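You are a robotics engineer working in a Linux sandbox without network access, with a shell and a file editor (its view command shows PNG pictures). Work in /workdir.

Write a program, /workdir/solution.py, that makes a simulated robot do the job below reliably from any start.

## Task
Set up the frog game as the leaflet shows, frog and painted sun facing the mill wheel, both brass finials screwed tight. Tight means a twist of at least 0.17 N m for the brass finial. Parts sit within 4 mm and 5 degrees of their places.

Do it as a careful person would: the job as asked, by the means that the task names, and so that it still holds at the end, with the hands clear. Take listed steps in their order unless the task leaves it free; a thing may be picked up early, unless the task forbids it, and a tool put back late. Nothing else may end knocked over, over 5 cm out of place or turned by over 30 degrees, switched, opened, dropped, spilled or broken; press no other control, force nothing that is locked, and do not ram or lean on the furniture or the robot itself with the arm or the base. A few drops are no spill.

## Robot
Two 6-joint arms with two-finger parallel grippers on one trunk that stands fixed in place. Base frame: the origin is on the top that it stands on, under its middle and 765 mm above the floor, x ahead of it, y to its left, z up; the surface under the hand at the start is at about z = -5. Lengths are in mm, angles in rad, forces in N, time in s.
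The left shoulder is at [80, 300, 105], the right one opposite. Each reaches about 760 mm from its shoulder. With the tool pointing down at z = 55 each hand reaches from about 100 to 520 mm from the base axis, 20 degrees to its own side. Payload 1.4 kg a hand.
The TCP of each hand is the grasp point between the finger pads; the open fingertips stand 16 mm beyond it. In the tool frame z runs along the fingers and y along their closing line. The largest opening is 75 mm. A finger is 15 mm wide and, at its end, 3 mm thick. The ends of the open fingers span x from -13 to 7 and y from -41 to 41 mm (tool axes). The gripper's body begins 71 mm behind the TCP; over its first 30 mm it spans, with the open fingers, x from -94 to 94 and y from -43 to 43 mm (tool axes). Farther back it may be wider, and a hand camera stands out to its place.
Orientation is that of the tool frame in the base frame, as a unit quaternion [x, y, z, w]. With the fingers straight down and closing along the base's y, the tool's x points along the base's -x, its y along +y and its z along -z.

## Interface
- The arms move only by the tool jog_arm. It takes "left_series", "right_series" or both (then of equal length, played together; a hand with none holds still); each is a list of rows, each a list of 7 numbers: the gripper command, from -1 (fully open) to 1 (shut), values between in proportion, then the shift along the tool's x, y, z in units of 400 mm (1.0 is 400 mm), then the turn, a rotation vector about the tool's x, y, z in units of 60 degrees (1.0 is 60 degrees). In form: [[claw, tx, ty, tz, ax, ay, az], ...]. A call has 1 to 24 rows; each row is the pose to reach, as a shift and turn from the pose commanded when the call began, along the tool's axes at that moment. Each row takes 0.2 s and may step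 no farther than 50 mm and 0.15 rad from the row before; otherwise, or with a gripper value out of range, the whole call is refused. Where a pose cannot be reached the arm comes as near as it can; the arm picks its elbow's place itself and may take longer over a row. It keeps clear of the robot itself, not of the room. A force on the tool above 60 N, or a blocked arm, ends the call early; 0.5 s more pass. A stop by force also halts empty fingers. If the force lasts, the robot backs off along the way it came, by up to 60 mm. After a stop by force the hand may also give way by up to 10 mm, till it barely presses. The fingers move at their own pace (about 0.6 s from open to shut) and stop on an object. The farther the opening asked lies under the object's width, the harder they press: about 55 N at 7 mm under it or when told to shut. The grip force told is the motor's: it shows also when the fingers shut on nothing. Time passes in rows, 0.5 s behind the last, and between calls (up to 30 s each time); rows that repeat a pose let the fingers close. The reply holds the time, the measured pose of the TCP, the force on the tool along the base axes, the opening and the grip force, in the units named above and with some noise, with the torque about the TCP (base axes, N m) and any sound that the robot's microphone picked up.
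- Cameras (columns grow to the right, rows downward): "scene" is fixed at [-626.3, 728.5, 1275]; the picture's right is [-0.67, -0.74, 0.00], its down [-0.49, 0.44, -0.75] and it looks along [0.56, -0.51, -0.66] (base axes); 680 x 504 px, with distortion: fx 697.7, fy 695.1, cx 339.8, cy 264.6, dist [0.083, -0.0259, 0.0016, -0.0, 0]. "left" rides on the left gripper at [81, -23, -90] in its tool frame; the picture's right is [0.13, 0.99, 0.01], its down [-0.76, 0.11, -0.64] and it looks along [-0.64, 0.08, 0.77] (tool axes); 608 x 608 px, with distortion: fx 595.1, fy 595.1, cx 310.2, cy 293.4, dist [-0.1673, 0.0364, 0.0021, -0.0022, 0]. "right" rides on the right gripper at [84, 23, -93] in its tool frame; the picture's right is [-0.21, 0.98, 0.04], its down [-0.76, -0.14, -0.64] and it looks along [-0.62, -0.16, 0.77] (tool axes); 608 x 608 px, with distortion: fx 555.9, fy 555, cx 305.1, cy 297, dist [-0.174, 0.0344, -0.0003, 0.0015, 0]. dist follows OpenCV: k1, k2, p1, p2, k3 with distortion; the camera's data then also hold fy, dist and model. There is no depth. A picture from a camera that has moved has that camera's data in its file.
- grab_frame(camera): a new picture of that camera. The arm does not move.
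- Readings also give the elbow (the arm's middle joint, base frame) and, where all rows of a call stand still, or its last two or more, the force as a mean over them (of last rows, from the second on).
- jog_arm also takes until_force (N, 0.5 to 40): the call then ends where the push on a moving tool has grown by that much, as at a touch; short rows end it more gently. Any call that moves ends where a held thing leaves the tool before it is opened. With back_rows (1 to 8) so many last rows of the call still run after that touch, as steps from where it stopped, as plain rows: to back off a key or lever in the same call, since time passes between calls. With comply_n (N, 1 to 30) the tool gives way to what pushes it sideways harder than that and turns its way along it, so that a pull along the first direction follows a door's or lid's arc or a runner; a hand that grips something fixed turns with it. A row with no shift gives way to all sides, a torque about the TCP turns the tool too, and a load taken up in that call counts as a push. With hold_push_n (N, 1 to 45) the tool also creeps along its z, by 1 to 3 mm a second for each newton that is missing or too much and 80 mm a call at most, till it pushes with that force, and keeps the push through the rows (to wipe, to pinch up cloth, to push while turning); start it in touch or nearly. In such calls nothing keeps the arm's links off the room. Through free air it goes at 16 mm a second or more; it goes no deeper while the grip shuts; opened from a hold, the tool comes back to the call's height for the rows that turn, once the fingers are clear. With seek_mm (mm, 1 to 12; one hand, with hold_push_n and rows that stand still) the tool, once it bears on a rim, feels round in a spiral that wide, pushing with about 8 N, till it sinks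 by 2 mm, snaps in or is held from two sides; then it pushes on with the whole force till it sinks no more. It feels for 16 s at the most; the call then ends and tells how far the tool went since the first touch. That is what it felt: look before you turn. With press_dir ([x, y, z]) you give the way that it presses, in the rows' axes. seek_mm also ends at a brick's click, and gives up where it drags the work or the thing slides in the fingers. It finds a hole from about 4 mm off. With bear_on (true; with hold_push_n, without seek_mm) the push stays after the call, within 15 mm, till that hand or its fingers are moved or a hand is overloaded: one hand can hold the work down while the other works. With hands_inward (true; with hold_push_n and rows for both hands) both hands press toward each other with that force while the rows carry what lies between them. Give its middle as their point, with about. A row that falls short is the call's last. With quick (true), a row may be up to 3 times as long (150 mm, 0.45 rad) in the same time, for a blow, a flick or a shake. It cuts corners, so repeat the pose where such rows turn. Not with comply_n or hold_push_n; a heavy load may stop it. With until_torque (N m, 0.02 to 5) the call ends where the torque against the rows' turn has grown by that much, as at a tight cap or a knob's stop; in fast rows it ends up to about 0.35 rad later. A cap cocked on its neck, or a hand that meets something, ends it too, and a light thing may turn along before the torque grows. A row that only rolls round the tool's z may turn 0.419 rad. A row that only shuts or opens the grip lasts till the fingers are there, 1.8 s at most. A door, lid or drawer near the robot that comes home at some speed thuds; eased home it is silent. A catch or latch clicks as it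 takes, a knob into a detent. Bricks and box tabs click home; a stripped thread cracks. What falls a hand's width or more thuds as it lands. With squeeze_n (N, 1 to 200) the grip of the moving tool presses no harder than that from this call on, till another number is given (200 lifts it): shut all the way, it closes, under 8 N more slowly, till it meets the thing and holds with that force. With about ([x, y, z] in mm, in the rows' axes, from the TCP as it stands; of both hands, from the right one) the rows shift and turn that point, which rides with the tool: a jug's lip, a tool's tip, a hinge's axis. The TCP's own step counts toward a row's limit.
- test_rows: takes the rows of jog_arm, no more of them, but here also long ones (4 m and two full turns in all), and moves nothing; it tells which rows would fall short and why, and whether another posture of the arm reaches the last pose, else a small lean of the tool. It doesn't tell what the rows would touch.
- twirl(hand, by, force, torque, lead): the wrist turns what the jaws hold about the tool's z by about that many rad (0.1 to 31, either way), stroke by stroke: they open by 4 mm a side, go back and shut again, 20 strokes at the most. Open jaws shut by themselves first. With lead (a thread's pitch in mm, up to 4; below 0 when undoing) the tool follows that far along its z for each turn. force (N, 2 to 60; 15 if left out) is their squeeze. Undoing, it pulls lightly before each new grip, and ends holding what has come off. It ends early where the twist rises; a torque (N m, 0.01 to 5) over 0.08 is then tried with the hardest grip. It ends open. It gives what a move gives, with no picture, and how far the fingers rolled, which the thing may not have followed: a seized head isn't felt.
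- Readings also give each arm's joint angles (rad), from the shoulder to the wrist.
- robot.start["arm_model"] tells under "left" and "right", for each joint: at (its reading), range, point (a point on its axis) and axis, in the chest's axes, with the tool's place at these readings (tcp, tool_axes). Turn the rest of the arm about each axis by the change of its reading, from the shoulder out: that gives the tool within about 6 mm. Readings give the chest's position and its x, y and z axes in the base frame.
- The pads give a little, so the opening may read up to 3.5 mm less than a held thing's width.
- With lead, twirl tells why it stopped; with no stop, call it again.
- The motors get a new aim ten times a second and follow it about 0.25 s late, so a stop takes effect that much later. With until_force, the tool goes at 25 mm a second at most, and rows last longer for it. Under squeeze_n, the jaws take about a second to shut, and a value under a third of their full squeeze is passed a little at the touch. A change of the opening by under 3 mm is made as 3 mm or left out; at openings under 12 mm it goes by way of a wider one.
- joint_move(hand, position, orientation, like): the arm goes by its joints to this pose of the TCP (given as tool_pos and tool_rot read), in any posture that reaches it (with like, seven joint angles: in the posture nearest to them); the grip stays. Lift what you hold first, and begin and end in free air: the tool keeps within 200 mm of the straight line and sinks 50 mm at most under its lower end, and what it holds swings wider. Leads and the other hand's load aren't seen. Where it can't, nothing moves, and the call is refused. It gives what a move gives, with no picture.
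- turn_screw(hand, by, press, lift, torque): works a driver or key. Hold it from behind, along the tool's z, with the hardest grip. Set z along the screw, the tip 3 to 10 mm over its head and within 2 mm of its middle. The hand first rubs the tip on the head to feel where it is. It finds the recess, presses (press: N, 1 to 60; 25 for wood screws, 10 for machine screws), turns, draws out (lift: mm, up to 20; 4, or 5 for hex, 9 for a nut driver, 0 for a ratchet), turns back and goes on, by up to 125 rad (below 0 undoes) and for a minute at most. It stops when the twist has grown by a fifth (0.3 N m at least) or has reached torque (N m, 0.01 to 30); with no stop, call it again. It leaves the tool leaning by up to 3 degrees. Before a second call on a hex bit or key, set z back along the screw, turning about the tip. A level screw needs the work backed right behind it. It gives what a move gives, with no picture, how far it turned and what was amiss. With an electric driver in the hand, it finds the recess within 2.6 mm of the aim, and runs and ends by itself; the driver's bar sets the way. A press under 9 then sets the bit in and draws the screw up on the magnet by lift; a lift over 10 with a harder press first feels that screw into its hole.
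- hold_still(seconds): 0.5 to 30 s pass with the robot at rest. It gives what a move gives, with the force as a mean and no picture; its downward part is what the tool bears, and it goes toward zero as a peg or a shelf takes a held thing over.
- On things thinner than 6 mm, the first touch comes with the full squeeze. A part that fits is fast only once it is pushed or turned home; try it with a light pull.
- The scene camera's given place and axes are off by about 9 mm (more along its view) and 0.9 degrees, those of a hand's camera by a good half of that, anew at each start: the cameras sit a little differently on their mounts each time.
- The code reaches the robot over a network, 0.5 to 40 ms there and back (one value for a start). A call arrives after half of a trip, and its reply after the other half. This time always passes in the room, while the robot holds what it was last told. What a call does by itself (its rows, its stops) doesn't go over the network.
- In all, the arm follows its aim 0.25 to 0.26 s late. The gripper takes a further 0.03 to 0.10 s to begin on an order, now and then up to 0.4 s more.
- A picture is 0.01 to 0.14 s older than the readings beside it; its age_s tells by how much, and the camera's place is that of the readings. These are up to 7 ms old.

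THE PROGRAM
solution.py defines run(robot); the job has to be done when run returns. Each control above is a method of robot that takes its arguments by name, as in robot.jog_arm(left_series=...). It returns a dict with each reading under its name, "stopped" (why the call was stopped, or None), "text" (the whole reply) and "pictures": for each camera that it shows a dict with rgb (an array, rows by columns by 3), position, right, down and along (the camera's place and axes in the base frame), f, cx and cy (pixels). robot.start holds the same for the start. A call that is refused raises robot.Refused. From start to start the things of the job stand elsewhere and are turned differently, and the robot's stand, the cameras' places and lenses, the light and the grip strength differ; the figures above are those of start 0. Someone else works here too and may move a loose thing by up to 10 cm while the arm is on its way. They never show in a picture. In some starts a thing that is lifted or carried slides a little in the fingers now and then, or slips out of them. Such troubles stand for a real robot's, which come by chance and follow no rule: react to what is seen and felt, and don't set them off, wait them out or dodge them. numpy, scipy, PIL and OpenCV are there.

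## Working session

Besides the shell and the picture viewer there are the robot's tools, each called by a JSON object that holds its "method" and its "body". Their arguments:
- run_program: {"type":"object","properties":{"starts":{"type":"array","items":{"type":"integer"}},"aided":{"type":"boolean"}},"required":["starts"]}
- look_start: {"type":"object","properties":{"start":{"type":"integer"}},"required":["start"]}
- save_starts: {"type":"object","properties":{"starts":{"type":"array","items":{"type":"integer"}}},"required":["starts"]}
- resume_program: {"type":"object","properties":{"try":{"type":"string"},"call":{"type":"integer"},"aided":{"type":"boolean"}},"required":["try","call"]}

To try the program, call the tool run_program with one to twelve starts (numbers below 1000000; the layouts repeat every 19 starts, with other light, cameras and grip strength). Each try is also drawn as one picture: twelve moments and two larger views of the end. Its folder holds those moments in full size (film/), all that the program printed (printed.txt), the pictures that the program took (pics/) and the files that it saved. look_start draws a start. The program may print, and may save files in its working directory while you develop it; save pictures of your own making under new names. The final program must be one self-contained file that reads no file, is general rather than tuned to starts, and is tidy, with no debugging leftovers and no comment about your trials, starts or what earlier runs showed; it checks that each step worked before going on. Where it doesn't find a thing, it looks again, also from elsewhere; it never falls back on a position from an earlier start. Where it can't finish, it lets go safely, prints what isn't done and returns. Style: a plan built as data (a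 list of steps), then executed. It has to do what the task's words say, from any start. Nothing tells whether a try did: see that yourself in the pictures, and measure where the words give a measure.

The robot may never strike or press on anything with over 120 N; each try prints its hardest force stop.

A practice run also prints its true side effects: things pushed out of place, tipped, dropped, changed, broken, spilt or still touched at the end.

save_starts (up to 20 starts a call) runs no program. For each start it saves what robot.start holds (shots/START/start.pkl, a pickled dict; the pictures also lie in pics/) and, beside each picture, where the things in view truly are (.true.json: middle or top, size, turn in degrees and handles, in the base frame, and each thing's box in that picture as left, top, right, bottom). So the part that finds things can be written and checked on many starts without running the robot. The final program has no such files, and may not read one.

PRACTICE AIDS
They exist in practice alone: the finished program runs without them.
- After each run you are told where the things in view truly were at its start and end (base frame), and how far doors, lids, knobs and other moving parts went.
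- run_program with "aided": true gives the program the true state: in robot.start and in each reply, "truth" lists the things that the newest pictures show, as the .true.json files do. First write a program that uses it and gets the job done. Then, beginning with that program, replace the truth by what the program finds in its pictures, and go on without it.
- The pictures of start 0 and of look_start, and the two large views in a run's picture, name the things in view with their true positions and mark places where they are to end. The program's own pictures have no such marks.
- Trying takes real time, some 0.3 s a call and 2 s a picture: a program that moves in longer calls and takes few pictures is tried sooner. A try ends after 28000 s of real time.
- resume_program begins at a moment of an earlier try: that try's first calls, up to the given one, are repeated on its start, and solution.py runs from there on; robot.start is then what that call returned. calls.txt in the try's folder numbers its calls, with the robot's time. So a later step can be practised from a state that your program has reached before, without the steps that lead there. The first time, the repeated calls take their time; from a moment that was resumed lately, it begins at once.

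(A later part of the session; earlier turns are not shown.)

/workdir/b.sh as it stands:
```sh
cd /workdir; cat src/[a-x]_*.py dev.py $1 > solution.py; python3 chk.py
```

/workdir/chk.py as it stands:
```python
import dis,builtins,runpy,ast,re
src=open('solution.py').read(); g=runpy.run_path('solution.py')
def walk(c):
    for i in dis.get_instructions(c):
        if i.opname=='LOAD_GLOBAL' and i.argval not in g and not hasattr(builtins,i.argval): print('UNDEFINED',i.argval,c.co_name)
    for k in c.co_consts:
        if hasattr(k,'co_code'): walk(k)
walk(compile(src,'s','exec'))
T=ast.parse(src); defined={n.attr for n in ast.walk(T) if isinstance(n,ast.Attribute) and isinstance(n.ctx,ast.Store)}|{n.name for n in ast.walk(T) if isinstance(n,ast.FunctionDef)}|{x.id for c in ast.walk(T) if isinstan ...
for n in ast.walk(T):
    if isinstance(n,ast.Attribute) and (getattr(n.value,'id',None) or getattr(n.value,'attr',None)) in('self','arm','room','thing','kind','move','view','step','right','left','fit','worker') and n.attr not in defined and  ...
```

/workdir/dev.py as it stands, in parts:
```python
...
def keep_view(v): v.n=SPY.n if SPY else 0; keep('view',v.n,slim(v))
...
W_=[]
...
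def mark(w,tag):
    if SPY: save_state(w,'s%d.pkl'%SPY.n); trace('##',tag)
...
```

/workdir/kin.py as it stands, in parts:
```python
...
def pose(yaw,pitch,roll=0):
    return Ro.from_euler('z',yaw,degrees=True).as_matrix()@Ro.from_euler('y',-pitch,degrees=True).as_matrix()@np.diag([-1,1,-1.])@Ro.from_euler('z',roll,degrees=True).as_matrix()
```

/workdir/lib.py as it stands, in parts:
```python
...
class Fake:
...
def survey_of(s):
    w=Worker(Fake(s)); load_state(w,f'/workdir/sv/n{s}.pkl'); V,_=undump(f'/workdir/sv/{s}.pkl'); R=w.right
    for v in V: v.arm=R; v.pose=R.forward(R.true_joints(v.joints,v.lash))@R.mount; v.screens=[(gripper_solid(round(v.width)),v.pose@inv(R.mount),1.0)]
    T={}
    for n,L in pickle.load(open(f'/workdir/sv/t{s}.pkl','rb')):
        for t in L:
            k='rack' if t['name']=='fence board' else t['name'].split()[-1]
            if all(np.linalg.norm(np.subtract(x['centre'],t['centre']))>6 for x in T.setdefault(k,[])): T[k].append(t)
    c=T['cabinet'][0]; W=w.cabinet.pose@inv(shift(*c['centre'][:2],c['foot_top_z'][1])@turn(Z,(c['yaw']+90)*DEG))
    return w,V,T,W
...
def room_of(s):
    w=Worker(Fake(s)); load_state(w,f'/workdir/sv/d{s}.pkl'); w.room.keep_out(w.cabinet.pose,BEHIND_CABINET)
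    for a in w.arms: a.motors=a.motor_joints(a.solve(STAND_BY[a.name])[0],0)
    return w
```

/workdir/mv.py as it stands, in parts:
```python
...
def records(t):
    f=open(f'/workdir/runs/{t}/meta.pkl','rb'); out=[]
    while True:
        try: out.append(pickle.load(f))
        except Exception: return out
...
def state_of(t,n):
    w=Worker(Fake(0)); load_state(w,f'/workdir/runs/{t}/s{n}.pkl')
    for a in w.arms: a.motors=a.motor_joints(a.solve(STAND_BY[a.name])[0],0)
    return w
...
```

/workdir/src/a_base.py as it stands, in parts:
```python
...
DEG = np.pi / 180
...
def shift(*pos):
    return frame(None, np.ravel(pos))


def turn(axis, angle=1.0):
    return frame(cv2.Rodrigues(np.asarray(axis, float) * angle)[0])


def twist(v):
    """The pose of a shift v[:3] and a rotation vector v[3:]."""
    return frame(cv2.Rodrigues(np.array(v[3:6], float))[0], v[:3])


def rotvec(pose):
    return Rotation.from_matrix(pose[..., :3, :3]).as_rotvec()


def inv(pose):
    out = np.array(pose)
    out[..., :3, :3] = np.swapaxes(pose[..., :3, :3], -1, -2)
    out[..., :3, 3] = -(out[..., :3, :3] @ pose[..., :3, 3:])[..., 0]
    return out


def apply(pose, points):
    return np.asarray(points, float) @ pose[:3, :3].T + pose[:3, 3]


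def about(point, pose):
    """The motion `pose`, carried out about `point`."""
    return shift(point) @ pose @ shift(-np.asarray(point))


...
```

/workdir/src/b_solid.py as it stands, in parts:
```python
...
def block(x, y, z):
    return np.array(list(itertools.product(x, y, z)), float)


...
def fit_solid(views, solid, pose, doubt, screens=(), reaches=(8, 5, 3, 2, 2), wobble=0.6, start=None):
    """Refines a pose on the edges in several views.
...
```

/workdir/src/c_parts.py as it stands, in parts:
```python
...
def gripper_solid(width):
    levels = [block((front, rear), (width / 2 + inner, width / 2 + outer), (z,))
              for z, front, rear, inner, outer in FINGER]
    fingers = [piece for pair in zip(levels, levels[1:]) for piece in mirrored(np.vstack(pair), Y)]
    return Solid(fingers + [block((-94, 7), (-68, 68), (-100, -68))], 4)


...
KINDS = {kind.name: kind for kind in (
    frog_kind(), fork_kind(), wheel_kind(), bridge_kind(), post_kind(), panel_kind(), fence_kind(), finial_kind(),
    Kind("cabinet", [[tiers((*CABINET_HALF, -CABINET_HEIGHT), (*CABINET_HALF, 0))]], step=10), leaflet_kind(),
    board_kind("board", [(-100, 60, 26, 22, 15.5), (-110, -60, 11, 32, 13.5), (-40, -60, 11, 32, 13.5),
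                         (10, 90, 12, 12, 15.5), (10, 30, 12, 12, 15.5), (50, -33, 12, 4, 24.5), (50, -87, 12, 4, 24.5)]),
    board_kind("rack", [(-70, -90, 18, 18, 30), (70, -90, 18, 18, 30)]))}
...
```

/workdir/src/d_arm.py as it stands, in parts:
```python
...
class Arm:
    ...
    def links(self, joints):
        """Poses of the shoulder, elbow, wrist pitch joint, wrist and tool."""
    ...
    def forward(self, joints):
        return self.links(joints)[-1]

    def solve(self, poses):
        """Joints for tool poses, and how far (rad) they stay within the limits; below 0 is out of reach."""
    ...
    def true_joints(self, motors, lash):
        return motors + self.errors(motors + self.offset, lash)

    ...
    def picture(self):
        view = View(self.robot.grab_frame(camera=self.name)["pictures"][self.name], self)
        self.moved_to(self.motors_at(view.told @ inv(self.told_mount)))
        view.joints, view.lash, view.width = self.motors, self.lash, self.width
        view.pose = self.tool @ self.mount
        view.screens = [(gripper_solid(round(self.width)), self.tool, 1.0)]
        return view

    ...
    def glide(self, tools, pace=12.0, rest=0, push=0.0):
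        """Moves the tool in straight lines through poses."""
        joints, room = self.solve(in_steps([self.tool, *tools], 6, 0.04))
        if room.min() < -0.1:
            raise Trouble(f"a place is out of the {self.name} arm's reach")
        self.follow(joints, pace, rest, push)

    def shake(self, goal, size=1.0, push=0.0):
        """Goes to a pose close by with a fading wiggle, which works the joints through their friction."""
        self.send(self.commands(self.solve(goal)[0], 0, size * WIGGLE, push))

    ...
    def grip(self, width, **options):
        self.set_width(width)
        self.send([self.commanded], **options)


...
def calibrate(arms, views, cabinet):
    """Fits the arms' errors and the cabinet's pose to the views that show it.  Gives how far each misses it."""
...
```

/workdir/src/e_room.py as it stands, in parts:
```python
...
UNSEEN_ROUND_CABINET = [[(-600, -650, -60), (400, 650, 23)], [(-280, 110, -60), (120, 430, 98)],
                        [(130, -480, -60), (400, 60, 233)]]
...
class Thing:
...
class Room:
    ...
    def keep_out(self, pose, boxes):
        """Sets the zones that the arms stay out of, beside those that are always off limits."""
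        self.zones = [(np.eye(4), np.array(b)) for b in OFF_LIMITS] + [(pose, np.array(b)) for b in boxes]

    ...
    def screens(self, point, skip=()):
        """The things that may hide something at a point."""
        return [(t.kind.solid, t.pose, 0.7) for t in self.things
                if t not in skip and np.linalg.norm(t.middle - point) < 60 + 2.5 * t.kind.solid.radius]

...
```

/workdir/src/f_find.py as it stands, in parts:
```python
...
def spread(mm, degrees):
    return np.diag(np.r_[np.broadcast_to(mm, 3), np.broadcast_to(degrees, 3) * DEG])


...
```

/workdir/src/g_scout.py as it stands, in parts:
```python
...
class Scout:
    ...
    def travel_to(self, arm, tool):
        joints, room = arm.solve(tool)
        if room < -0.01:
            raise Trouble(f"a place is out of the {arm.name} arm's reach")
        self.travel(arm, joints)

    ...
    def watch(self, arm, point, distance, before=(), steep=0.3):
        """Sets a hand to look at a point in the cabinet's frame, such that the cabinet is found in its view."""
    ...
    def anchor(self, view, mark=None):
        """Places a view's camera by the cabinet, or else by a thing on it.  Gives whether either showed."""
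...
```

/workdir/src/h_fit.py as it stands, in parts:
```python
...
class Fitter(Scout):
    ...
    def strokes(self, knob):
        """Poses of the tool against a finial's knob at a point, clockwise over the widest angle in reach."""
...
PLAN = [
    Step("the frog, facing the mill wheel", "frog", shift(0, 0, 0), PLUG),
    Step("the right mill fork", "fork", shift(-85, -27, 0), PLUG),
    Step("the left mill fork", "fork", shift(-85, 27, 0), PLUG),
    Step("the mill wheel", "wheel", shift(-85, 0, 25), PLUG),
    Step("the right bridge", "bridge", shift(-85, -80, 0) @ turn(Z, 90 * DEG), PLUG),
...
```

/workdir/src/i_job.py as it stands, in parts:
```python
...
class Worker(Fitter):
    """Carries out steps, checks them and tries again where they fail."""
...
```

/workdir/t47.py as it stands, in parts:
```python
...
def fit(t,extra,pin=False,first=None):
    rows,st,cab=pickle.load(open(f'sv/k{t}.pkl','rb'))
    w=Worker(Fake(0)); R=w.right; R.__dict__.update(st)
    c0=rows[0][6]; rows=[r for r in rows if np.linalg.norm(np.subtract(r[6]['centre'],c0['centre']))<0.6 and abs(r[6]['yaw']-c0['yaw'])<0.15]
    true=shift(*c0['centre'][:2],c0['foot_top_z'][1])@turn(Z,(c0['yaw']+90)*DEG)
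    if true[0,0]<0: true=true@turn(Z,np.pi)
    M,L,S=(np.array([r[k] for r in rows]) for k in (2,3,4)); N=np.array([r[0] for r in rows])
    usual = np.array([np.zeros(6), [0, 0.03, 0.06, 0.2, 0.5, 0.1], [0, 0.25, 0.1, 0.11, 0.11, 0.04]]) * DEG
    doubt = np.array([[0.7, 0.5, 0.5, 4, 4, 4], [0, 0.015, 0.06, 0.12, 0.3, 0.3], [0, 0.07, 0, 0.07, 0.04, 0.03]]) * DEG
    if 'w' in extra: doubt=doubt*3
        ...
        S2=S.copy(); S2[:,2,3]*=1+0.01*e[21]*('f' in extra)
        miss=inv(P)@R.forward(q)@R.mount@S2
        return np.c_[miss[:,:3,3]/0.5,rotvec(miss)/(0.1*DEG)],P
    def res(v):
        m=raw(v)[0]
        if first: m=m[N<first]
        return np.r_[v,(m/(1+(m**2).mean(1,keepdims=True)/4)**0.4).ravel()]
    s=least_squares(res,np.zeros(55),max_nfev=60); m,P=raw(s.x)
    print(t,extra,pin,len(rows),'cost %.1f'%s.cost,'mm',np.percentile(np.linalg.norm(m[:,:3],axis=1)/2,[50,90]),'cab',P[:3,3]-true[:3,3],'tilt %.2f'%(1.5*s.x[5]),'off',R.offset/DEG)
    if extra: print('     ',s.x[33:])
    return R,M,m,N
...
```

View /workdir/v/a.png

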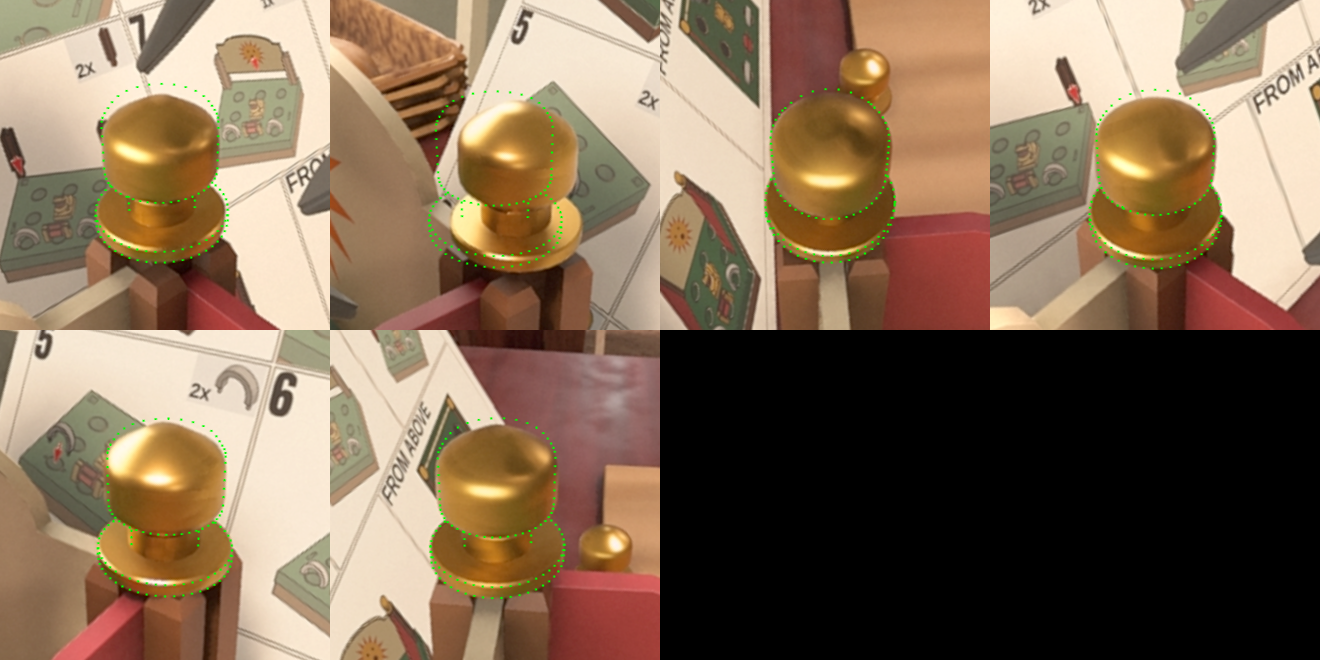

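```bash
cd /workdir && cat > t48.py <<'E'
from t47 import *
R,M,m,N=fit('043_start27','')
rows=pickle.load(open('sv/k043_start27.pkl','rb'))[0]
P=M[:,1:4].sum(1)
for k in np.argsort(P)[:26]: print(N[k],'%.2f'%P[k],M[k],m[k,:3]/2,m[k,3:]/10,int(rows[k][5]))
from mv import records
for r in records('043_start27'):
    if r[0]=='fit' and r[1] in (590,642,1116,1235):
        for d,s in zip(r[2],r[5]): print(r[1],d['hand'],d['joints'],s,d['on_cabinet'] is not None)
E
python3 t48.py
```

```text
043_start27  False 92 cost 372.0 mm [0.79 2.98] cab [23.2   3.8  -0.11] tilt -0.39 off [ 0.02 -0.63 -0.02 -5.92 -1.38 -0.46]
468 2.20 [-0.11 -0.48  2.65  0.03 -0.09 -0.05] [-0.8  -0.04  0.69] [-0.1   0.02 -0.15] 236
493 2.21 [-0.13 -0.65  2.73  0.13 -0.1  -0.07] [-2.03  1.62 -1.5 ] [-0.01  1.7   0.15] 268
479 2.22 [-0.11 -0.47  2.64  0.04 -0.09 -0.06] [-0.21 -0.67  0.65] [-0.09 -0.03 -0.2 ] 239
482 2.22 [-0.11 -0.47  2.64  0.04 -0.09 -0.06] [-0.45 -0.6   0.58] [-0.13 -0.01 -0.29] 232
474 2.22 [-0.1  -0.46  2.64  0.04 -0.08 -0.06] [-0.63 -1.27  0.85] [-0.04 -0.02 -0.18] 232
560 2.31 [ 0.72 -0.39  2.59  0.11  0.62  0.41] [-8.85 13.06 -1.84] [0.44 1.13 1.41] 165
47 2.43 [-0.08 -0.42  2.35  0.5  -0.22  1.66] [-0.27 -0.68  0.29] [-0.01  0.04 -0.07] 436
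64 2.44 [ 0.05 -0.76  1.8   1.4  -0.04 -0.04] [ 0.05 -0.34  0.05] [-0.02  0.06 -0.09] 370
566 2.51 [ 0.75 -0.46  2.31  0.66 -0.    1.53] [ 0.52 -1.55  0.  ] [-0.04 -0.11 -0.21] 325
87 2.51 [ 0.44  0.04  1.44  1.03 -0.03  1.88] [ 0.15 -0.22 -0.1 ] [ 0.03 -0.07 -0.05] 453
32 2.65 [ 0.22 -0.47  1.92  1.21 -0.02  0.73] [-0.19 -0.15  0.18] [-0.09 -0.01  0.04] 677
55 2.66 [ 0.23 -0.17  2.    0.84  0.11 -0.57] [-0.36  0.07 -0.27] [0.01 0.05 0.04] 552
7 2.67 [ 0.21 -0.44  1.77  1.35 -0.15  0.49] [-0.29  0.06 -0.04] [-0.07  0.    0.02] 708
34 2.71 [-0.22 -0.42  1.91  1.22 -0.22 -1.97] [-0.23  0.46 -0.21] [ 0.12  0.04 -0.01] 695
57 2.72 [ 0.29 -0.43  1.88  1.27  0.25 -1.43] [-0.1  -0.07 -0.66] [-0.11 -0.02  0.09] 689
163 2.74 [ 0.63 -0.45  2.07  1.12  0.58 -1.15] [0.07 0.62 0.29] [-0.01 -0.1   0.11] 611
161 2.74 [ 0.63 -0.45  2.07  1.12  0.58 -1.15] [0.07 0.63 0.27] [-0.   -0.1   0.11] 611
148 2.75 [ 0.13  0.18  1.36  1.21 -0.03 -1.63] [ 0.04 -0.36 -0.59] [-0.09  0.03  0.02] 343
141 2.75 [ 0.28 -0.1   1.54  1.31  0.03  1.96] [ 0.37 -0.47 -0.12] [-0.07 -0.02 -0.  ] 691
191 2.76 [-0.15  0.18  1.42  1.16  0.08 -1.41] [-0.2  -1.3  -0.34] [-0.1   0.08 -0.07] 320
76 2.76 [-0.08 -0.36  1.69  1.42 -0.   -1.58] [-0.58  0.95 -0.65] [0.06 0.08 0.12] 765
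804 2.77 [1.12 0.57 0.78 1.43 0.17 1.86] [ 3.59 -1.58 -2.65] [ 0.46 -0.11  0.17] 163
102 2.79 [-1.22 -0.12  1.77  1.14 -0.16 -1.9 ] [3.7  0.71 0.24] [-0.07 -0.02  0.12] 158
577 2.79 [1.03 0.02 1.83 0.94 0.58 0.85] [-1.28  2.36 -0.78] [0.38 0.15 0.2 ] 190
95 2.79 [ 0.92 -0.47  1.9   1.36  0.21  1.92] [ 0.46 -0.42  1.77] [-0.06 -0.3   0.02] 604
45 2.80 [ 0.56 -0.18  1.68  1.29  0.35  1.91] [ 0.71 -0.03  0.21] [-0.04 -0.06 -0.01] 657
590 left [-0.72  0.67  1.44 -0.08  0.58 -1.34] [-0.02 -0.03] True
590 left [-0.74  0.75  1.04  0.42  0.28  1.68] [-0.05 -0.01] True
590 right [-0.14  0.55  1.05  0.95 -0.08 -0.11] [-2.74  5.95] False
642 left [-0.64  0.2   1.59  0.66  0.12  0.46] [-0.27  0.02] True
642 left [-1.11  0.02  1.56  0.93 -0.36 -0.87] [0.1  0.09] True
642 right [0.4  0.73 0.75 1.1  0.26 0.31] [6.12 4.04] False
1116 right [-0.24  0.34  1.27  0.92 -0.13  0.99] [ 4.53 -0.61] False
1116 right [-0.15  0.24  1.44  0.88 -0.24 -1.83] [ 1.14 -0.3 ] False
1116 right [-0.11  0.55  0.82  1.41  0.22  1.93] [-2.11  2.32] False
1235 right [-0.26  0.25  1.43  0.83 -0.14  1.36] [-1.39 -0.3 ] False
1235 right [-0.04  0.2   1.5   0.8   0.01 -1.55] [-0.18  0.08] True
1235 right [0.03 0.36 1.22 1.11 0.54 1.84] [-0.5   0.99] False
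```

```bash
cd /workdir && cat > ex16.py <<'E'
def main(robot):
    w=Worker(robot); W_.append(w); w.calibrate(); mark(w,'cal')
    R,L=w.right,w.left; w.room.keep_out(w.cabinet.pose,UNSEEN_ROUND_CABINET[:2])
    local=np.array([110,-125,121.]); knob=apply(w.cabinet.pose,local); T=shift(knob)@w.strokes(knob)
    R.grip(26); w.travel_to(R,T[len(T)//2]); V=[]
    ks=[0,4,len(T)//2,len(T)-5,len(T)-1]; got={k:[] for k in ks}
    for j in range(3):
        V.append(w.watch(L,local*[.9,.9,.8],260,V))
        for k in ks:
            R.glide(T[len(T)//2:k:-1 if k<len(T)//2 else 1].tolist() and [T[k]] or [T[k]],30.,2); R.shake(T[k]); v=L.picture(); keep_view(v)
            if w.anchor(v): v.pose=inv(R.tool)@v.pose; v.screens=[(v.screens[0][0],inv(R.tool)@v.screens[0][1],1.)]; got[k].append(v)
        R.glide([T[len(T)//2]],30.)
    for k in ks:
        f=max((fit_solid(got[k],gripper_solid(round(R.width)),np.eye(4),spread(8,0.3),(),(20,12,8,5,3,2,2),0.1,shift(o)) for o in block((-5,0,5),(-8,-4,0,4,8),(-5,0,5))),key=lambda f:f.score)
        print(k,len(got[k]),R.solve(T[k])[0],'%.2f'%f.score,f.pose[:3,3],rotvec(f.pose)/DEG)
E
sh b.sh ex16.py
```

```text
ATTR? min 1302
ATTR? min 964
ATTR? clip 1303
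```

{"method": "run_program", "body": {"starts": [27,28], "aided": true}}

```text
start 27: the program ran to its end; ended at 240 s after 121 calls; force stops 0; side effects: none; picture: runs/046_start27/film.png
truly, at the start (base frame, mm): frog game cabinet middle [448.0, -241.0, 27.0], turned -89.0 degrees; grooved post middle [298.0, -33.0, 74.0], turned 4.0 degrees; side fence middle [347.0, 97.0, 60.0], turned -81.0 degrees; mill fork middle [375.0, -432.0, 31.0], turned -89.0 degrees; arched bridge middle [187.0, -638.0, 9.0], turned -35.0 degrees; grooved post middle [436.0, -10.0, 74.0], turned 6.0 degrees; side fence middle [357.0, 38.0, 60.0], turned -81.0 degrees; mill fork middle [376.0, -492.0, 31.0], turned -89.0 degrees; arched bridge middle [442.0, -514.0, 13.0], turned 41.0 degrees; sun panel middle [338.0, 156.0, 73.0], turned 9.0 degrees; mill wheel middle [470.0, -596.0, 21.0], turned -125.0 degrees; brass frog middle [295.0, -519.0, 38.0], turned 56.0 degrees; brass finial middle [245.0, -416.0, 21.0], turned -5.0 degrees; brass finial middle [531.0, -536.0, 21.0], turned -42.0 degrees; unsealed sauce bottle middle [532.0, 306.0, 103.0], turned 54.0 degrees; crown capper middle [384.0, 463.0, 181.0], turned 1.0 degrees
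truly, at the end (base frame, mm): frog game cabinet middle [448.0, -241.0, 27.0], turned -89.0 degrees; grooved post middle [298.0, -33.0, 74.0], turned 4.0 degrees; side fence middle [347.0, 97.0, 60.0], turned -81.0 degrees; mill fork middle [375.0, -432.0, 31.0], turned -89.0 degrees; arched bridge middle [187.0, -638.0, 9.0], turned -35.0 degrees; grooved post middle [436.0, -10.0, 74.0], turned 6.0 degrees; side fence middle [357.0, 38.0, 60.0], turned -81.0 degrees; mill fork middle [376.0, -492.0, 31.0], turned -89.0 degrees; arched bridge middle [442.0, -514.0, 13.0], turned 41.0 degrees; sun panel middle [338.0, 156.0, 73.0], turned 9.0 degrees; mill wheel middle [470.0, -596.0, 21.0], turned -125.0 degrees; brass frog middle [295.0, -519.0, 38.0], turned 56.0 degrees; brass finial middle [245.0, -416.0, 21.0], turned -5.0 degrees; brass finial middle [531.0, -536.0, 21.0], turned -42.0 degrees; frog game leaflet middle [675.0, -438.0, 128.0], turned -89.0 degrees; frog board middle [367.0, -522.0, 12.0], turned -89.0 degrees
0 3 [-0.32  0.84  0.59  1.3  -0.91 -1.06] 0.45 [  3.99 -12.38   6.79] [-0.58  0.5   0.74]
4 3 [-0.29  0.53  1.16  0.75 -0.74 -0.67] 0.47 [0.08 1.09 2.18] [-1.6  -0.02 -0.03]
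15 3 [-0.1   0.29  1.55  0.33 -0.    0.  ] 0.40 [0.16 1.04 2.2 ] [ 0.9   0.69 -0.11]
26 3 [0.08 0.53 1.17 0.75 0.74 0.67] 0.31 [-0.06  0.46  2.98] [ 0.32 -0.22 -0.41]
30 3 [0.12 0.84 0.59 1.3  0.91 1.06] 0.29 [ 6.91 -5.17 -8.69] [-0.37  0.31 -0.33]

start 28: the program ran to its end; ended at 264 s after 127 calls; force stops 0; side effects: none; picture: runs/046_start28/film.png
truly, at the start (base frame, mm): frog game cabinet middle [440.0, -316.0, 22.0], turned -93.0 degrees; grooved post middle [297.0, -83.0, 69.0], turned 86.0 degrees; side fence middle [374.0, 32.0, 55.0], turned -94.0 degrees; mill fork middle [357.0, -503.0, 26.0], turned -93.0 degrees; arched bridge middle [207.0, -724.0, 15.0], turned 170.0 degrees; grooved post middle [437.0, -92.0, 69.0], turned 86.0 degrees; side fence middle [370.0, -28.0, 55.0], turned -93.0 degrees; mill fork middle [326.0, -566.0, 25.0], turned -103.0 degrees; arched bridge middle [327.0, -615.0, 8.0], turned 135.0 degrees; sun panel middle [378.0, 92.0, 68.0], turned 176.0 degrees; mill wheel middle [539.0, -645.0, 6.0], turned -93.0 degrees; brass frog middle [243.0, -409.0, 20.0], turned 123.0 degrees; brass finial middle [503.0, -500.0, 16.0], turned 80.0 degrees; brass finial middle [456.0, -587.0, 16.0], turned -157.0 degrees; crown capper middle [416.0, 391.0, 176.0], turned -3.0 degrees; capper bell middle [416.0, 376.0, 256.0], slid to -0.0 (shut 0.0, open 20.0)
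truly, at the end (base frame, mm): frog game cabinet middle [440.0, -316.0, 22.0], turned -93.0 degrees; grooved post middle [297.0, -83.0, 69.0], turned 86.0 degrees; mill fork middle [357.0, -503.0, 26.0], turned -93.0 degrees; arched bridge middle [207.0, -724.0, 15.0], turned 170.0 degrees; grooved post middle [437.0, -92.0, 69.0], turned 86.0 degrees; side fence middle [370.0, -28.0, 55.0], turned -93.0 degrees; mill fork middle [326.0, -566.0, 25.0], turned -103.0 degrees; arched bridge middle [327.0, -615.0, 8.0], turned 135.0 degrees; sun panel middle [378.0, 92.0, 68.0], turned 176.0 degrees; mill wheel middle [539.0, -645.0, 6.0], turned -93.0 degrees; brass frog middle [243.0, -409.0, 20.0], turned 123.0 degrees; brass finial middle [503.0, -500.0, 16.0], turned 80.0 degrees; brass finial middle [456.0, -587.0, 16.0], turned -157.0 degrees; frog game leaflet middle [656.0, -526.0, 123.0], turned -93.0 degrees; frog board middle [343.0, -592.0, 7.0], turned -93.0 degrees; fence board middle [372.0, 2.0, 10.0], turned -94.0 degrees
truly, parts that move: capper bell slides from 0 (shut) to 20 (open) mm: -0 at the start, -0 to -0 on the way, -0 at the end
0 3 [-0.47  0.86  0.52  1.38 -0.84 -1.08] 0.41 [-2.26 -5.38  5.8 ] [-1.74 -0.05 -0.04]
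4 3 [-0.44  0.54  1.1   0.85 -0.69 -0.7 ] 0.46 [ 1.04 -2.    1.89] [-1.11  0.13  0.3 ]
15 3 [-0.27  0.31  1.48  0.44  0.   -0.  ] 0.42 [ 0.88  2.61 -3.05] [ 0.05  0.86 -0.  ]
26 3 [-0.1   0.54  1.11  0.85  0.69  0.7 ] 0.35 [ 0.79 -0.28 -2.15] [-0.05  0.1   0.07]
30 3 [-0.07  0.85  0.54  1.37  0.85  1.07] 0.34 [2.01 9.15 3.33] [-1.23 -0.36 -0.17]
```

```bash
cd /workdir && cat > t50.py <<'E'
from lib import *
def jac(R,q):
    sh,el,pi,wr,tool=R.links(q); st=np.broadcast_to(R.stand,sh.shape)
    H=[(st,2),(sh,1),(el,1),(pi,1),(wr,0),(wr,2)]
    return np.stack([np.c_[np.cross(f[:,:3,k],tool[:,:3,3]-f[:,:3,3])/1000,f[:,:3,k]] for f,k in H],-1)
def fit(t,mode):
    rows,st,cab=pickle.load(open(f'sv/k{t}.pkl','rb'))
    w=Worker(Fake(0)); R=w.right; R.__dict__.update(st)
    c0=rows[0][6]; rows=[r for r in rows if r[5]>150 and np.linalg.norm(np.subtract(r[6]['centre'],c0['centre']))<0.6 and abs(r[6]['yaw']-c0['yaw'])<0.15]
    true=shift(*c0['centre'][:2],c0['foot_top_z'][1])@turn(Z,(c0['yaw']+90)*DEG)
    M,L,S=(np.array([r[k] for r in rows]) for k in (2,3,4)); N=np.array([r[0] for r in rows])
    usual = np.array([np.zeros(6), [0, 0.03, 0.06, 0.2, 0.5, 0.1], [0, 0.25, 0.1, 0.11, 0.11, 0.04]]) * DEG
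    doubt = np.array([[0.7, 0.5, 0.5, 4, 4, 4], [0, 0.015, 0.06, 0.12, 0.3, 0.3], [0, 0.07, 0, 0.07, 0.04, 0.03]]) * DEG
    def raw(v):
        u=v[6:33]; e=v[33:]
        R.offset,R.sag,R.play=usual+doubt*u[:18].reshape(3,6)
        R.stand=about(R.base*[1,0,1],turn([0.2*v[4],1.5*v[5],0],DEG))@shift(R.base+u[18:21])
        R.mount=R.finger_mount@twist(u[21:]*([0.4]*3+[0.15*DEG]*3))
        P=true@turn(Z,0.5*DEG*v[3]); q=R.true_joints(M,L); s=50*v[:3]
        if mode=='rigid': T=shift(s)@R.forward(q)
        elif mode=='ik':
            m2=R.solve(shift(s)@R.forward(M))[0]; T=R.forward(R.true_joints(m2,L))
        else:
            J=jac(R,M); lam=0.04*np.exp(0.7*e[0]); d=np.r_[s/1000,0,0,0]
            if mode=='dlst': R.stand=shift(R.base+u[18:21]); d=np.c_[s/1000+np.cross([0.2*v[4]*DEG,1.5*v[5]*DEG,0],R.forward(M)[:,:3,3]-[0,0,105])/1000,np.tile([0.2*v[4]*DEG,1.5*v[5]*DEG,0],(len(M),1))]
            d=np.broadcast_to(d,(len(M),6))
            if mode=='dls3': J=J[:,:3]; d=d[:,:3]
            dq=(J.transpose(0,2,1)@np.linalg.solve(J@J.transpose(0,2,1)+lam**2*np.eye(J.shape[1]),d[...,None]))[...,0]
            T=R.forward(q+dq)
        miss=inv(P)@T@R.mount@S
        return np.c_[miss[:,:3,3]/0.5,rotvec(miss)/(0.1*DEG)],P
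    def res(v):
        m=raw(v)[0]
        return np.r_[v,(m/(1+(m**2).mean(1,keepdims=True)/4)**0.4).ravel()]
    s=least_squares(res,np.zeros(34),max_nfev=80); m,P=raw(s.x)
    print(t,mode,len(rows),'cost %.1f'%s.cost,'mm',np.percentile(np.linalg.norm(m[:,:3],axis=1)/2,[50,90]),'S',50*s.x[:3],'tilt %.2f lam %.3f'%(1.5*s.x[5],0.04*np.exp(0.7*s.x[33])),'off',R.offset/DEG)
for t in sys.argv[1:]:
    for mode in ('rigid','ik','dls','dlst','dls3'): fit(t,mode)
E
python3 t50.py 043_start27 043_start35 043_start28 043_start38
```

```text
043_start27 rigid 90 cost 355.5 mm [0.79 2.82] S [-23.12  -4.2    0.07] tilt -0.38 lam 0.040 off [ 0.08 -0.63 -0.04 -5.93 -1.37 -0.46]
043_start27 ik 90 cost 314.6 mm [0.75 2.55] S [-19.47  -1.17   0.51] tilt -0.83 lam 0.040 off [-0.2  -0.58  0.32 -5.97 -1.31 -0.47]
043_start27 dls 90 cost 265.3 mm [0.53 2.22] S [-25.01  -2.17   1.54] tilt -0.85 lam 0.021 off [-0.18 -0.24  0.34 -6.13 -1.33 -0.48]
043_start27 dlst 90 cost 256.6 mm [0.52 2.  ] S [-24.25  -3.15   0.31] tilt -1.00 lam 0.019 off [-0.04 -0.1   0.37 -6.13 -1.36 -0.49]
043_start27 dls3 90 cost 598.5 mm [0.77 3.11] S [-0.23 -0.91  0.02] tilt -0.41 lam 0.044 off [ 0.13 -0.82  0.15 -5.87 -1.41 -0.46]
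043_start35 rigid 65 cost 101.2 mm [0.54 1.08] S [-11.13   0.68   1.31] tilt -1.43 lam 0.040 off [ 0.29  0.29  0.09 -3.41  0.86 -0.53]
043_start35 ik 65 cost 100.5 mm [0.54 1.12] S [-10.23   1.23   1.05] tilt -1.52 lam 0.040 off [ 0.24  0.3   0.18 -3.39  0.88 -0.52]
043_start35 dls 65 cost 94.1 mm [0.52 1.01] S [-12.5    2.85   0.75] tilt -1.49 lam 0.018 off [-0.02  0.36  0.16 -3.41  0.86 -0.53]
043_start35 dlst 65 cost 88.8 mm [0.5  0.94] S [-12.01   2.03  -1.24] tilt -1.58 lam 0.017 off [ 0.08  0.43  0.23 -3.4   0.82 -0.54]
043_start35 dls3 65 cost 147.3 mm [0.54 1.03] S [-0.3   0.03  1.02] tilt -1.44 lam 0.042 off [ 0.78  0.36  0.29 -3.23  0.87 -0.52]
043_start28 rigid 27 cost 30.8 mm [0.38 0.78] S [-15.89   6.91   2.55] tilt 0.07 lam 0.040 off [ 0.13 -0.64 -0.62 -3.37  1.54 -4.7 ]
043_start28 ik 27 cost 29.4 mm [0.44 0.73] S [-14.66   1.04   1.79] tilt -0.24 lam 0.040 off [ 0.85 -0.54 -0.63 -3.23  1.47 -4.69]
043_start28 dls 27 cost 26.0 mm [0.37 0.76] S [-16.12   3.25   2.34] tilt -0.20 lam 0.021 off [ 0.58 -0.38 -0.61 -3.41  1.48 -4.7 ]
043_start28 dlst 27 cost 25.7 mm [0.36 0.76] S [-16.08   3.76   2.1 ] tilt -0.23 lam 0.021 off [ 0.51 -0.36 -0.61 -3.41  1.49 -4.69]
043_start28 dls3 27 cost 142.8 mm [0.55 0.99] S [-0.82  0.4   0.84] tilt -0.01 lam 0.043 off [ 0.86 -0.81 -0.62 -3.04  1.54 -4.67]
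043_start38 rigid 82 cost 194.2 mm [0.51 1.31] S [ 3.49  2.81 -1.58] tilt -1.41 lam 0.040 off [-0.37  0.27  0.27  0.14 -0.75 -3.85]
043_start38 ik 82 cost 195.3 mm [0.52 1.32] S [ 4.   -0.25 -1.65] tilt -1.43 lam 0.040 off [ 0.03  0.29  0.27  0.14 -0.76 -3.84]
043_start38 dls 82 cost 195.0 mm [0.5  1.22] S [ 3.02  2.4  -1.78] tilt -1.42 lam 0.036 off [-0.32  0.27  0.26  0.15 -0.76 -3.84]
043_start38 dlst 82 cost 190.8 mm [0.54 1.21] S [ 3.44  1.74 -3.28] tilt -1.40 lam 0.045 off [-0.22  0.23  0.32  0.14 -0.76 -3.85]
043_start38 dls3 82 cost 201.4 mm [0.52 1.26] S [ 0.04 -0.29 -0.14] tilt -1.42 lam 0.040 off [-0.09  0.29  0.27  0.09 -0.76 -3.86]
```

```bash
cd /workdir && cat > t48.py <<'E'
from mv import *
for t in sorted(glob.glob('runs/043*')):
    t=t[5:]; n0=sorted(int(f.split('/s')[-1][:-4]) for f in glob.glob(f'runs/{t}/s*.pkl')); w=state_of(t,n0[0])
    for a in w.arms: print(t,a.name,a.stand[:3,3]-a.base,a.offset/DEG)
E
python3 t48.py; grep -h calibrated runs/043*/log.txt
```

```text
60 calibrated 24 3.45 16.94
118 calibrated 24 3.16 14.20
176 calibrated 24 1.70 9.82
65 calibrated 24 0.33 1.10
63 calibrated 24 1.88 9.42
126 calibrated 24 2.23 9.44
188 calibrated 24 1.25 6.28
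62 calibrated 24 0.48 7.81
65 calibrated 24 0.43 0.82
66 calibrated 24 0.48 1.56
62 calibrated 24 0.33 0.82
63 calibrated 24 0.42 1.06
69 calibrated 24 0.50 1.40
68 calibrated 24 0.50 0.97Traceback (most recent call last):
  File "/workdir/t48.py", line 3, in <module>
    t=t[5:]; n0=sorted(int(f.split('/s')[-1][:-4]) for f in glob.glob(f'runs/{t}/s*.pkl')); w=state_of(t,n0[0])
                                                                                                         ~~^^^
IndexError: list index out of range
```

```bash
cd /workdir && sed -i "s/glob.glob('runs\/043\*'))/glob.glob('runs\/043*'))[1:]/" t48.py && python3 t48.py
```

```text
043_start25 right [ 0.32 -1.07  0.14] [-0.53  0.42 -0.1   0.18  0.98  4.46]
043_start25 left [-0.32  1.07  0.26] [-1.12  0.5  -0.3  -2.19 -0.66 -2.11]
043_start26 right [-1.23 -1.69  2.01] [ 2.49  0.08 -0.84 -2.99  0.47 -3.39]
043_start26 left [ 1.23  1.69 -2.01] [ 3.67  0.34 -0.05  2.34  3.52 -0.14]
043_start27 right [-0.35  0.5   0.06] [ 0.68 -0.46 -0.14 -5.88 -1.37 -0.63]
043_start27 left [ 0.35 -0.5  -0.26] [ 1.15  0.21 -0.31 -2.32 -0.34  2.44]
043_start28 right [-0.44  0.9  -0.61] [ 1.64 -0.44 -0.58 -3.36  1.5  -4.56]
043_start28 left [ 0.44 -0.9   0.41] [ 0.62 -0.02 -0.25 -0.79 -1.68 -2.24]
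043_start30 right [-0.83 -0.5   1.21] [ 2.46  0.16 -0.3  -1.75  0.77  1.58]
043_start30 left [ 0.83  0.5  -1.41] [ 1.66  0.44  0.17  4.57 -1.29  2.47]
043_start32 right [-0.   -0.39 -0.31] [-0.28  0.37 -0.29 -0.51  0.03 -0.14]
043_start32 left [0.   0.39 0.51] [ 0.3   0.29  0.01 -1.41  1.34  0.65]
043_start33 right [-0.64  0.43  0.04] [ 1.33  0.12 -0.3  -1.18 -0.27 -1.41]
043_start33 left [ 0.64 -0.43 -0.04] [ 1.93  0.65 -0.2   2.68  1.09  1.47]
043_start35 right [-0.27  0.36 -0.9 ] [ 0.83  0.41 -0.08 -3.39  0.91 -0.41]
043_start35 left [ 0.27 -0.36  0.7 ] [ 0.51  0.85  0.   -1.5  -0.57 -2.01]
043_start38 right [-0.71  0.17  0.79] [ 1.68  0.24 -0.06  0.36 -0.72 -4.08]
043_start38 left [ 0.71 -0.17 -0.99] [1.9  0.54 0.29 5.42 1.18 2.32]
```

```bash
cd /workdir && cat > t51.py <<'E'
from lib import *
exec(open('t50.py').read().split('def fit')[0].split('\n',1)[1])
R=Worker(Fake(0)).right
for S,off,Q in (([-24.3,-3.2,.3],[0,-.1,.37,-6.1,-1.4,-.5],[[-0.32,0.84,0.59,1.3,-0.91,-1.06],[-0.29,0.53,1.16,0.75,-0.74,-0.67],[-0.1,0.29,1.55,0.33,0,0],[0.12,0.84,0.59,1.3,0.91,1.06],[-0.27,0.79,0.63,1.25,-0.71,-0.89],[ 0.05,0.64,0.89,1.02,0.63,0.72]]),([-16,3.8,2.1],[0,-.4,-.6,-3.4,1.5,-4.7],[[-0.47,0.86,0.52,1.38,-0.84,-1.08],[-0.07,0.85,0.54,1.37,0.85,1.07]])):
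  Q=np.array(Q); M=Q-np.array(off)*DEG
  for lam in (0.02,0.03):
    J=jac(R,M); d=np.broadcast_to(np.r_[np.array(S)/1000,0,0,0],(len(M),6))
    dq=(J.transpose(0,2,1)@np.linalg.solve(J@J.transpose(0,2,1)+lam**2*np.eye(6),d[...,None]))[...,0]
    E=inv(shift(S)@R.forward(Q))@R.forward(Q+dq); print(lam); print(np.c_[E[:,:3,3],rotvec(E)/DEG])
E
python3 t51.py
```

```text
0.02
[[ 1.79  0.89  0.18  0.02  0.11 -0.02]
 [ 0.91  0.23  0.52  0.06  0.07 -0.05]
 [ 0.73  0.11  0.48  0.05 -0.01 -0.06]
 [ 2.89 -2.07 -0.18  0.07  0.05 -0.01]
 [ 1.88  0.96  0.48  0.03  0.1  -0.03]
 [ 1.63 -0.69  0.34  0.02 -0.   -0.01]]
0.03
[[-0.7  -3.08 -0.65 -0.01  0.13 -0.01]
 [ 0.27 -0.48  0.58  0.06  0.08 -0.05]
 [ 0.21  0.14  0.72  0.05  0.   -0.06]
 [-0.57  3.38 -1.36  0.12  0.09 -0.01]
 [-0.96 -2.42 -0.17  0.01  0.13 -0.02]
 [ 0.04  0.93  0.17  0.04  0.02 -0.01]]
0.02
[[ 0.37 -0.74 -0.2  -0.06  0.07 -0.  ]
 [ 0.39  0.65 -0.13  0.02  0.04 -0.  ]]
0.03
[[-1.39 -3.52 -0.89 -0.09  0.09  0.  ]
 [-1.41  3.42 -0.81  0.05  0.06 -0.01]]
```

```bash
cd /workdir && python3 - <<'E'
s=open('t50.py').read()
s=s.replace("        else:\n            J=jac","""        elif mode.startswith('inv'):
            lam=0.02*np.exp(0.9*e[0]); R.stand=shift(R.base+u[18:21]); q1=M.copy(); rot=np.array([0.2*v[4]*DEG,1.5*v[5]*DEG,0])
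            for _ in range(12):
                at=q1 if mode=='inv' else R.true_joints(q1,L)
                J=jac(R,at); d=np.c_[s/1000+np.cross(rot,R.forward(at)[:,:3,3]-[0,0,105])/1000,np.tile(rot,(len(M),1))]
                q1=0.3*q1+0.7*(M+(J.transpose(0,2,1)@np.linalg.solve(J@J.transpose(0,2,1)+lam**2*np.eye(6),d[...,None]))[...,0])
            T=R.forward(R.true_joints(q1,L))
        else:
            J=jac""").replace("('rigid','ik','dls','dlst','dls3')","('inv','inv2')").replace("0.04*np.exp(0.7*s.x[33])","0.02*np.exp(0.9*s.x[33])")
open('t50.py','w').write(s)
E
python3 t50.py 043_start27 043_start35 043_start28 043_start38
```

```text
043_start27 inv 90 cost 363.7 mm [0.77 2.38] S [-13.72  -2.76   1.8 ] tilt -0.75 lam 0.030 off [ 0.11 -0.72  0.49 -6.05 -1.33 -0.46]
043_start27 inv2 90 cost 368.4 mm [0.85 2.47] S [-19.28  -1.08   1.82] tilt -0.39 lam 0.016 off [-0.22 -0.86  0.12 -5.95 -1.32 -0.46]
043_start35 inv 65 cost 132.5 mm [0.58 1.31] S [-5.97  0.02 -0.08] tilt -1.45 lam 0.023 off [ 0.55  0.19  0.19 -3.42  0.87 -0.53]
043_start35 inv2 65 cost 118.9 mm [0.56 1.09] S [-6.79 -3.49  0.23] tilt -1.39 lam 0.014 off [ 0.93  0.21  0.1  -3.4   0.85 -0.53]
043_start28 inv 27 cost 35.4 mm [0.43 0.77] S [-13.22   4.44   1.38] tilt -0.22 lam 0.029 off [ 0.39 -0.6  -0.66 -3.21  1.51 -4.7 ]
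043_start28 inv2 27 cost 32.6 mm [0.41 0.7 ] S [-14.97   4.54   2.14] tilt 0.03 lam 0.018 off [ 0.42 -0.72 -0.66 -3.24  1.55 -4.71]
043_start38 inv 82 cost 192.1 mm [0.55 1.23] S [ 3.71  1.07 -3.27] tilt -1.40 lam 0.044 off [-0.14  0.2   0.28  0.15 -0.77 -3.84]
043_start38 inv2 82 cost 191.4 mm [0.52 1.21] S [ 3.79  1.68 -3.33] tilt -1.41 lam 0.039 off [-0.2   0.24  0.27  0.15 -0.76 -3.84]
```

```bash
cd /workdir && cat t8.py | head -30; cat > t52.py <<'E'
from lib import *
for s in range(19):
    w=room_of(s); C=w.cabinet.pose
    w.room.things=[t for t in w.room.things if t.kind.name in('cabinet','leaflet','rack','board')]+[Thing(KINDS[p.part],C@p.seat,p.seat) for p in PLAN[:11]]
    o=[]
    for y in (-125,125):
        knob=apply(C,[110,y,125]); T=w.strokes(knob); q,room=w.right.solve(shift(knob)@T)
        o.append('%d pitch %.0f elbow mid %.2f ends %.2f n>0.85: %d n>1: %d |'%(len(T),np.arccos(-T[0][2,2])/DEG,q[:,2].max(),q[:,2].min(),(q[:,2]>0.85).sum(),(q[:,2]>1).sum()))
    print(s,*o)
E
python3 t52.py
```

```text
from lib import *
for s in map(int,sys.argv[1:]):
    w=room_of(s); room=w.room; R=w.right; cab=w.cabinet.pose; out=[]; t0=time.time()
    for st in PLAN:
        name=st.part
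        if not [t for t in room.of(name) if t.seat is None]: continue
        th=w.loose(name); K=th.kind; goals=np.array([cab@st.seat@t@g for g in st.way.goals for t in K.twins]); txt=name[:3]+'%d:'%np.linalg.norm(th.middle[:2]-R.base[:2]); hop=0
        try:
            for hop in range(4):
                m=room.next_move(R,th,goals,st.way.above or [K.rise])
                a=np.arccos(-(th.pose@m.grip)[2,2])/DEG; b=np.arccos(-(m.pose@m.grip)[2,2])/DEG
                txt+='[%d %.0f/%.0f %s%.1f]'%(m.width,a,b,'p%.1f '%m.pick.cost if m.pick.cost else '',m.cost); th.pose=m.pose
                if m.goal is not None: break
            if name in('panel','fence'): txt+='x%.0f g%d'%(apply(m.grip,PAD*Z)[0],m.goal)
            if name=='finial': out.append('n%d'%len(w.strokes(apply(cab,st.seat[:3,3]+KNOB*Z))))
        except Trouble as e: txt+='XX'+('pick' if 'where' in str(e) else 'goal')
        th.pose=cab@st.seat; th.seat=st.seat
        if name in('panel','fence') or 'XX' in txt: out.append(txt)
    print(s,' '.join(out),'%.0fs'%(time.time()-t0))
import resource; print(resource.getrusage(resource.RUSAGE_SELF).ru_maxrss//1000)
0 31 pitch 44 elbow mid 1.40 ends 0.66 n>0.85: 27 n>1: 23 | 29 pitch 52 elbow mid 1.40 ends 0.53 n>0.85: 25 n>1: 21 |
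1 31 pitch 44 elbow mid 1.41 ends 0.70 n>0.85: 27 n>1: 25 | 25 pitch 48 elbow mid 1.25 ends 0.67 n>0.85: 21 n>1: 17 |
2 23 pitch 48 elbow mid 1.17 ends 0.64 n>0.85: 19 n>1: 15 | 19 pitch 48 elbow mid 0.98 ends 0.53 n>0.85: 11 n>1: 0 |
3 31 pitch 48 elbow mid 1.57 ends 0.78 n>0.85: 30 n>1: 29 | 31 pitch 44 elbow mid 1.46 ends 0.80 n>0.85: 29 n>1: 27 |
4 30 pitch 44 elbow mid 1.54 ends 0.97 n>0.85: 30 n>1: 29 | 31 pitch 44 elbow mid 1.48 ends 0.86 n>0.85: 31 n>1: 27 |
5 31 pitch 48 elbow mid 1.49 ends 0.74 n>0.85: 29 n>1: 25 | 24 pitch 48 elbow mid 1.19 ends 0.51 n>0.85: 19 n>1: 15 |
6 31 pitch 52 elbow mid 1.58 ends 0.62 n>0.85: 29 n>1: 27 | 31 pitch 48 elbow mid 1.42 ends 0.54 n>0.85: 27 n>1: 23 |
7 27 pitch 48 elbow mid 1.31 ends 0.62 n>0.85: 23 n>1: 19 | 21 pitch 48 elbow mid 1.06 ends 0.54 n>0.85: 15 n>1: 7 |
8 29 pitch 52 elbow mid 1.42 ends 0.61 n>0.85: 25 n>1: 23 | 25 pitch 52 elbow mid 1.27 ends 0.62 n>0.85: 21 n>1: 17 |
9 29 pitch 48 elbow mid 1.35 ends 0.52 n>0.85: 24 n>1: 21 | 29 pitch 48 elbow mid 1.35 ends 0.52 n>0.85: 24 n>1: 21 |
10 31 pitch 44 elbow mid 1.52 ends 0.92 n>0.85: 31 n>1: 29 | 30 pitch 48 elbow mid 1.45 ends 0.63 n>0.85: 27 n>1: 25 |
11 31 pitch 44 elbow mid 1.42 ends 0.72 n>0.85: 28 n>1: 25 | 27 pitch 48 elbow mid 1.33 ends 0.67 n>0.85: 23 n>1: 21 |
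12 31 pitch 48 elbow mid 1.46 ends 0.66 n>0.85: 27 n>1: 25 | 31 pitch 48 elbow mid 1.42 ends 0.53 n>0.85: 27 n>1: 23 |
13 29 pitch 52 elbow mid 1.57 ends 0.57 n>0.85: 27 n>1: 26 | 31 pitch 52 elbow mid 1.52 ends 0.65 n>0.85: 27 n>1: 25 |
14 31 pitch 44 elbow mid 1.62 ends 1.02 n>0.85: 31 n>1: 31 | 31 pitch 44 elbow mid 1.59 ends 1.05 n>0.85: 31 n>1: 31 |
15 29 pitch 44 elbow mid 1.30 ends 0.57 n>0.85: 23 n>1: 21 | 31 pitch 48 elbow mid 1.47 ends 0.68 n>0.85: 27 n>1: 25 |
16 29 pitch 48 elbow mid 1.39 ends 0.64 n>0.85: 25 n>1: 23 | 21 pitch 48 elbow mid 1.08 ends 0.59 n>0.85: 15 n>1: 9 |
17 30 pitch 48 elbow mid 1.50 ends 0.76 n>0.85: 29 n>1: 27 | 29 pitch 44 elbow mid 1.29 ends 0.52 n>0.85: 23 n>1: 19 |
18 27 pitch 48 elbow mid 1.27 ends 0.52 n>0.85: 21 n>1: 19 | 25 pitch 48 elbow mid 1.22 ends 0.60 n>0.85: 21 n>1: 17 |
```

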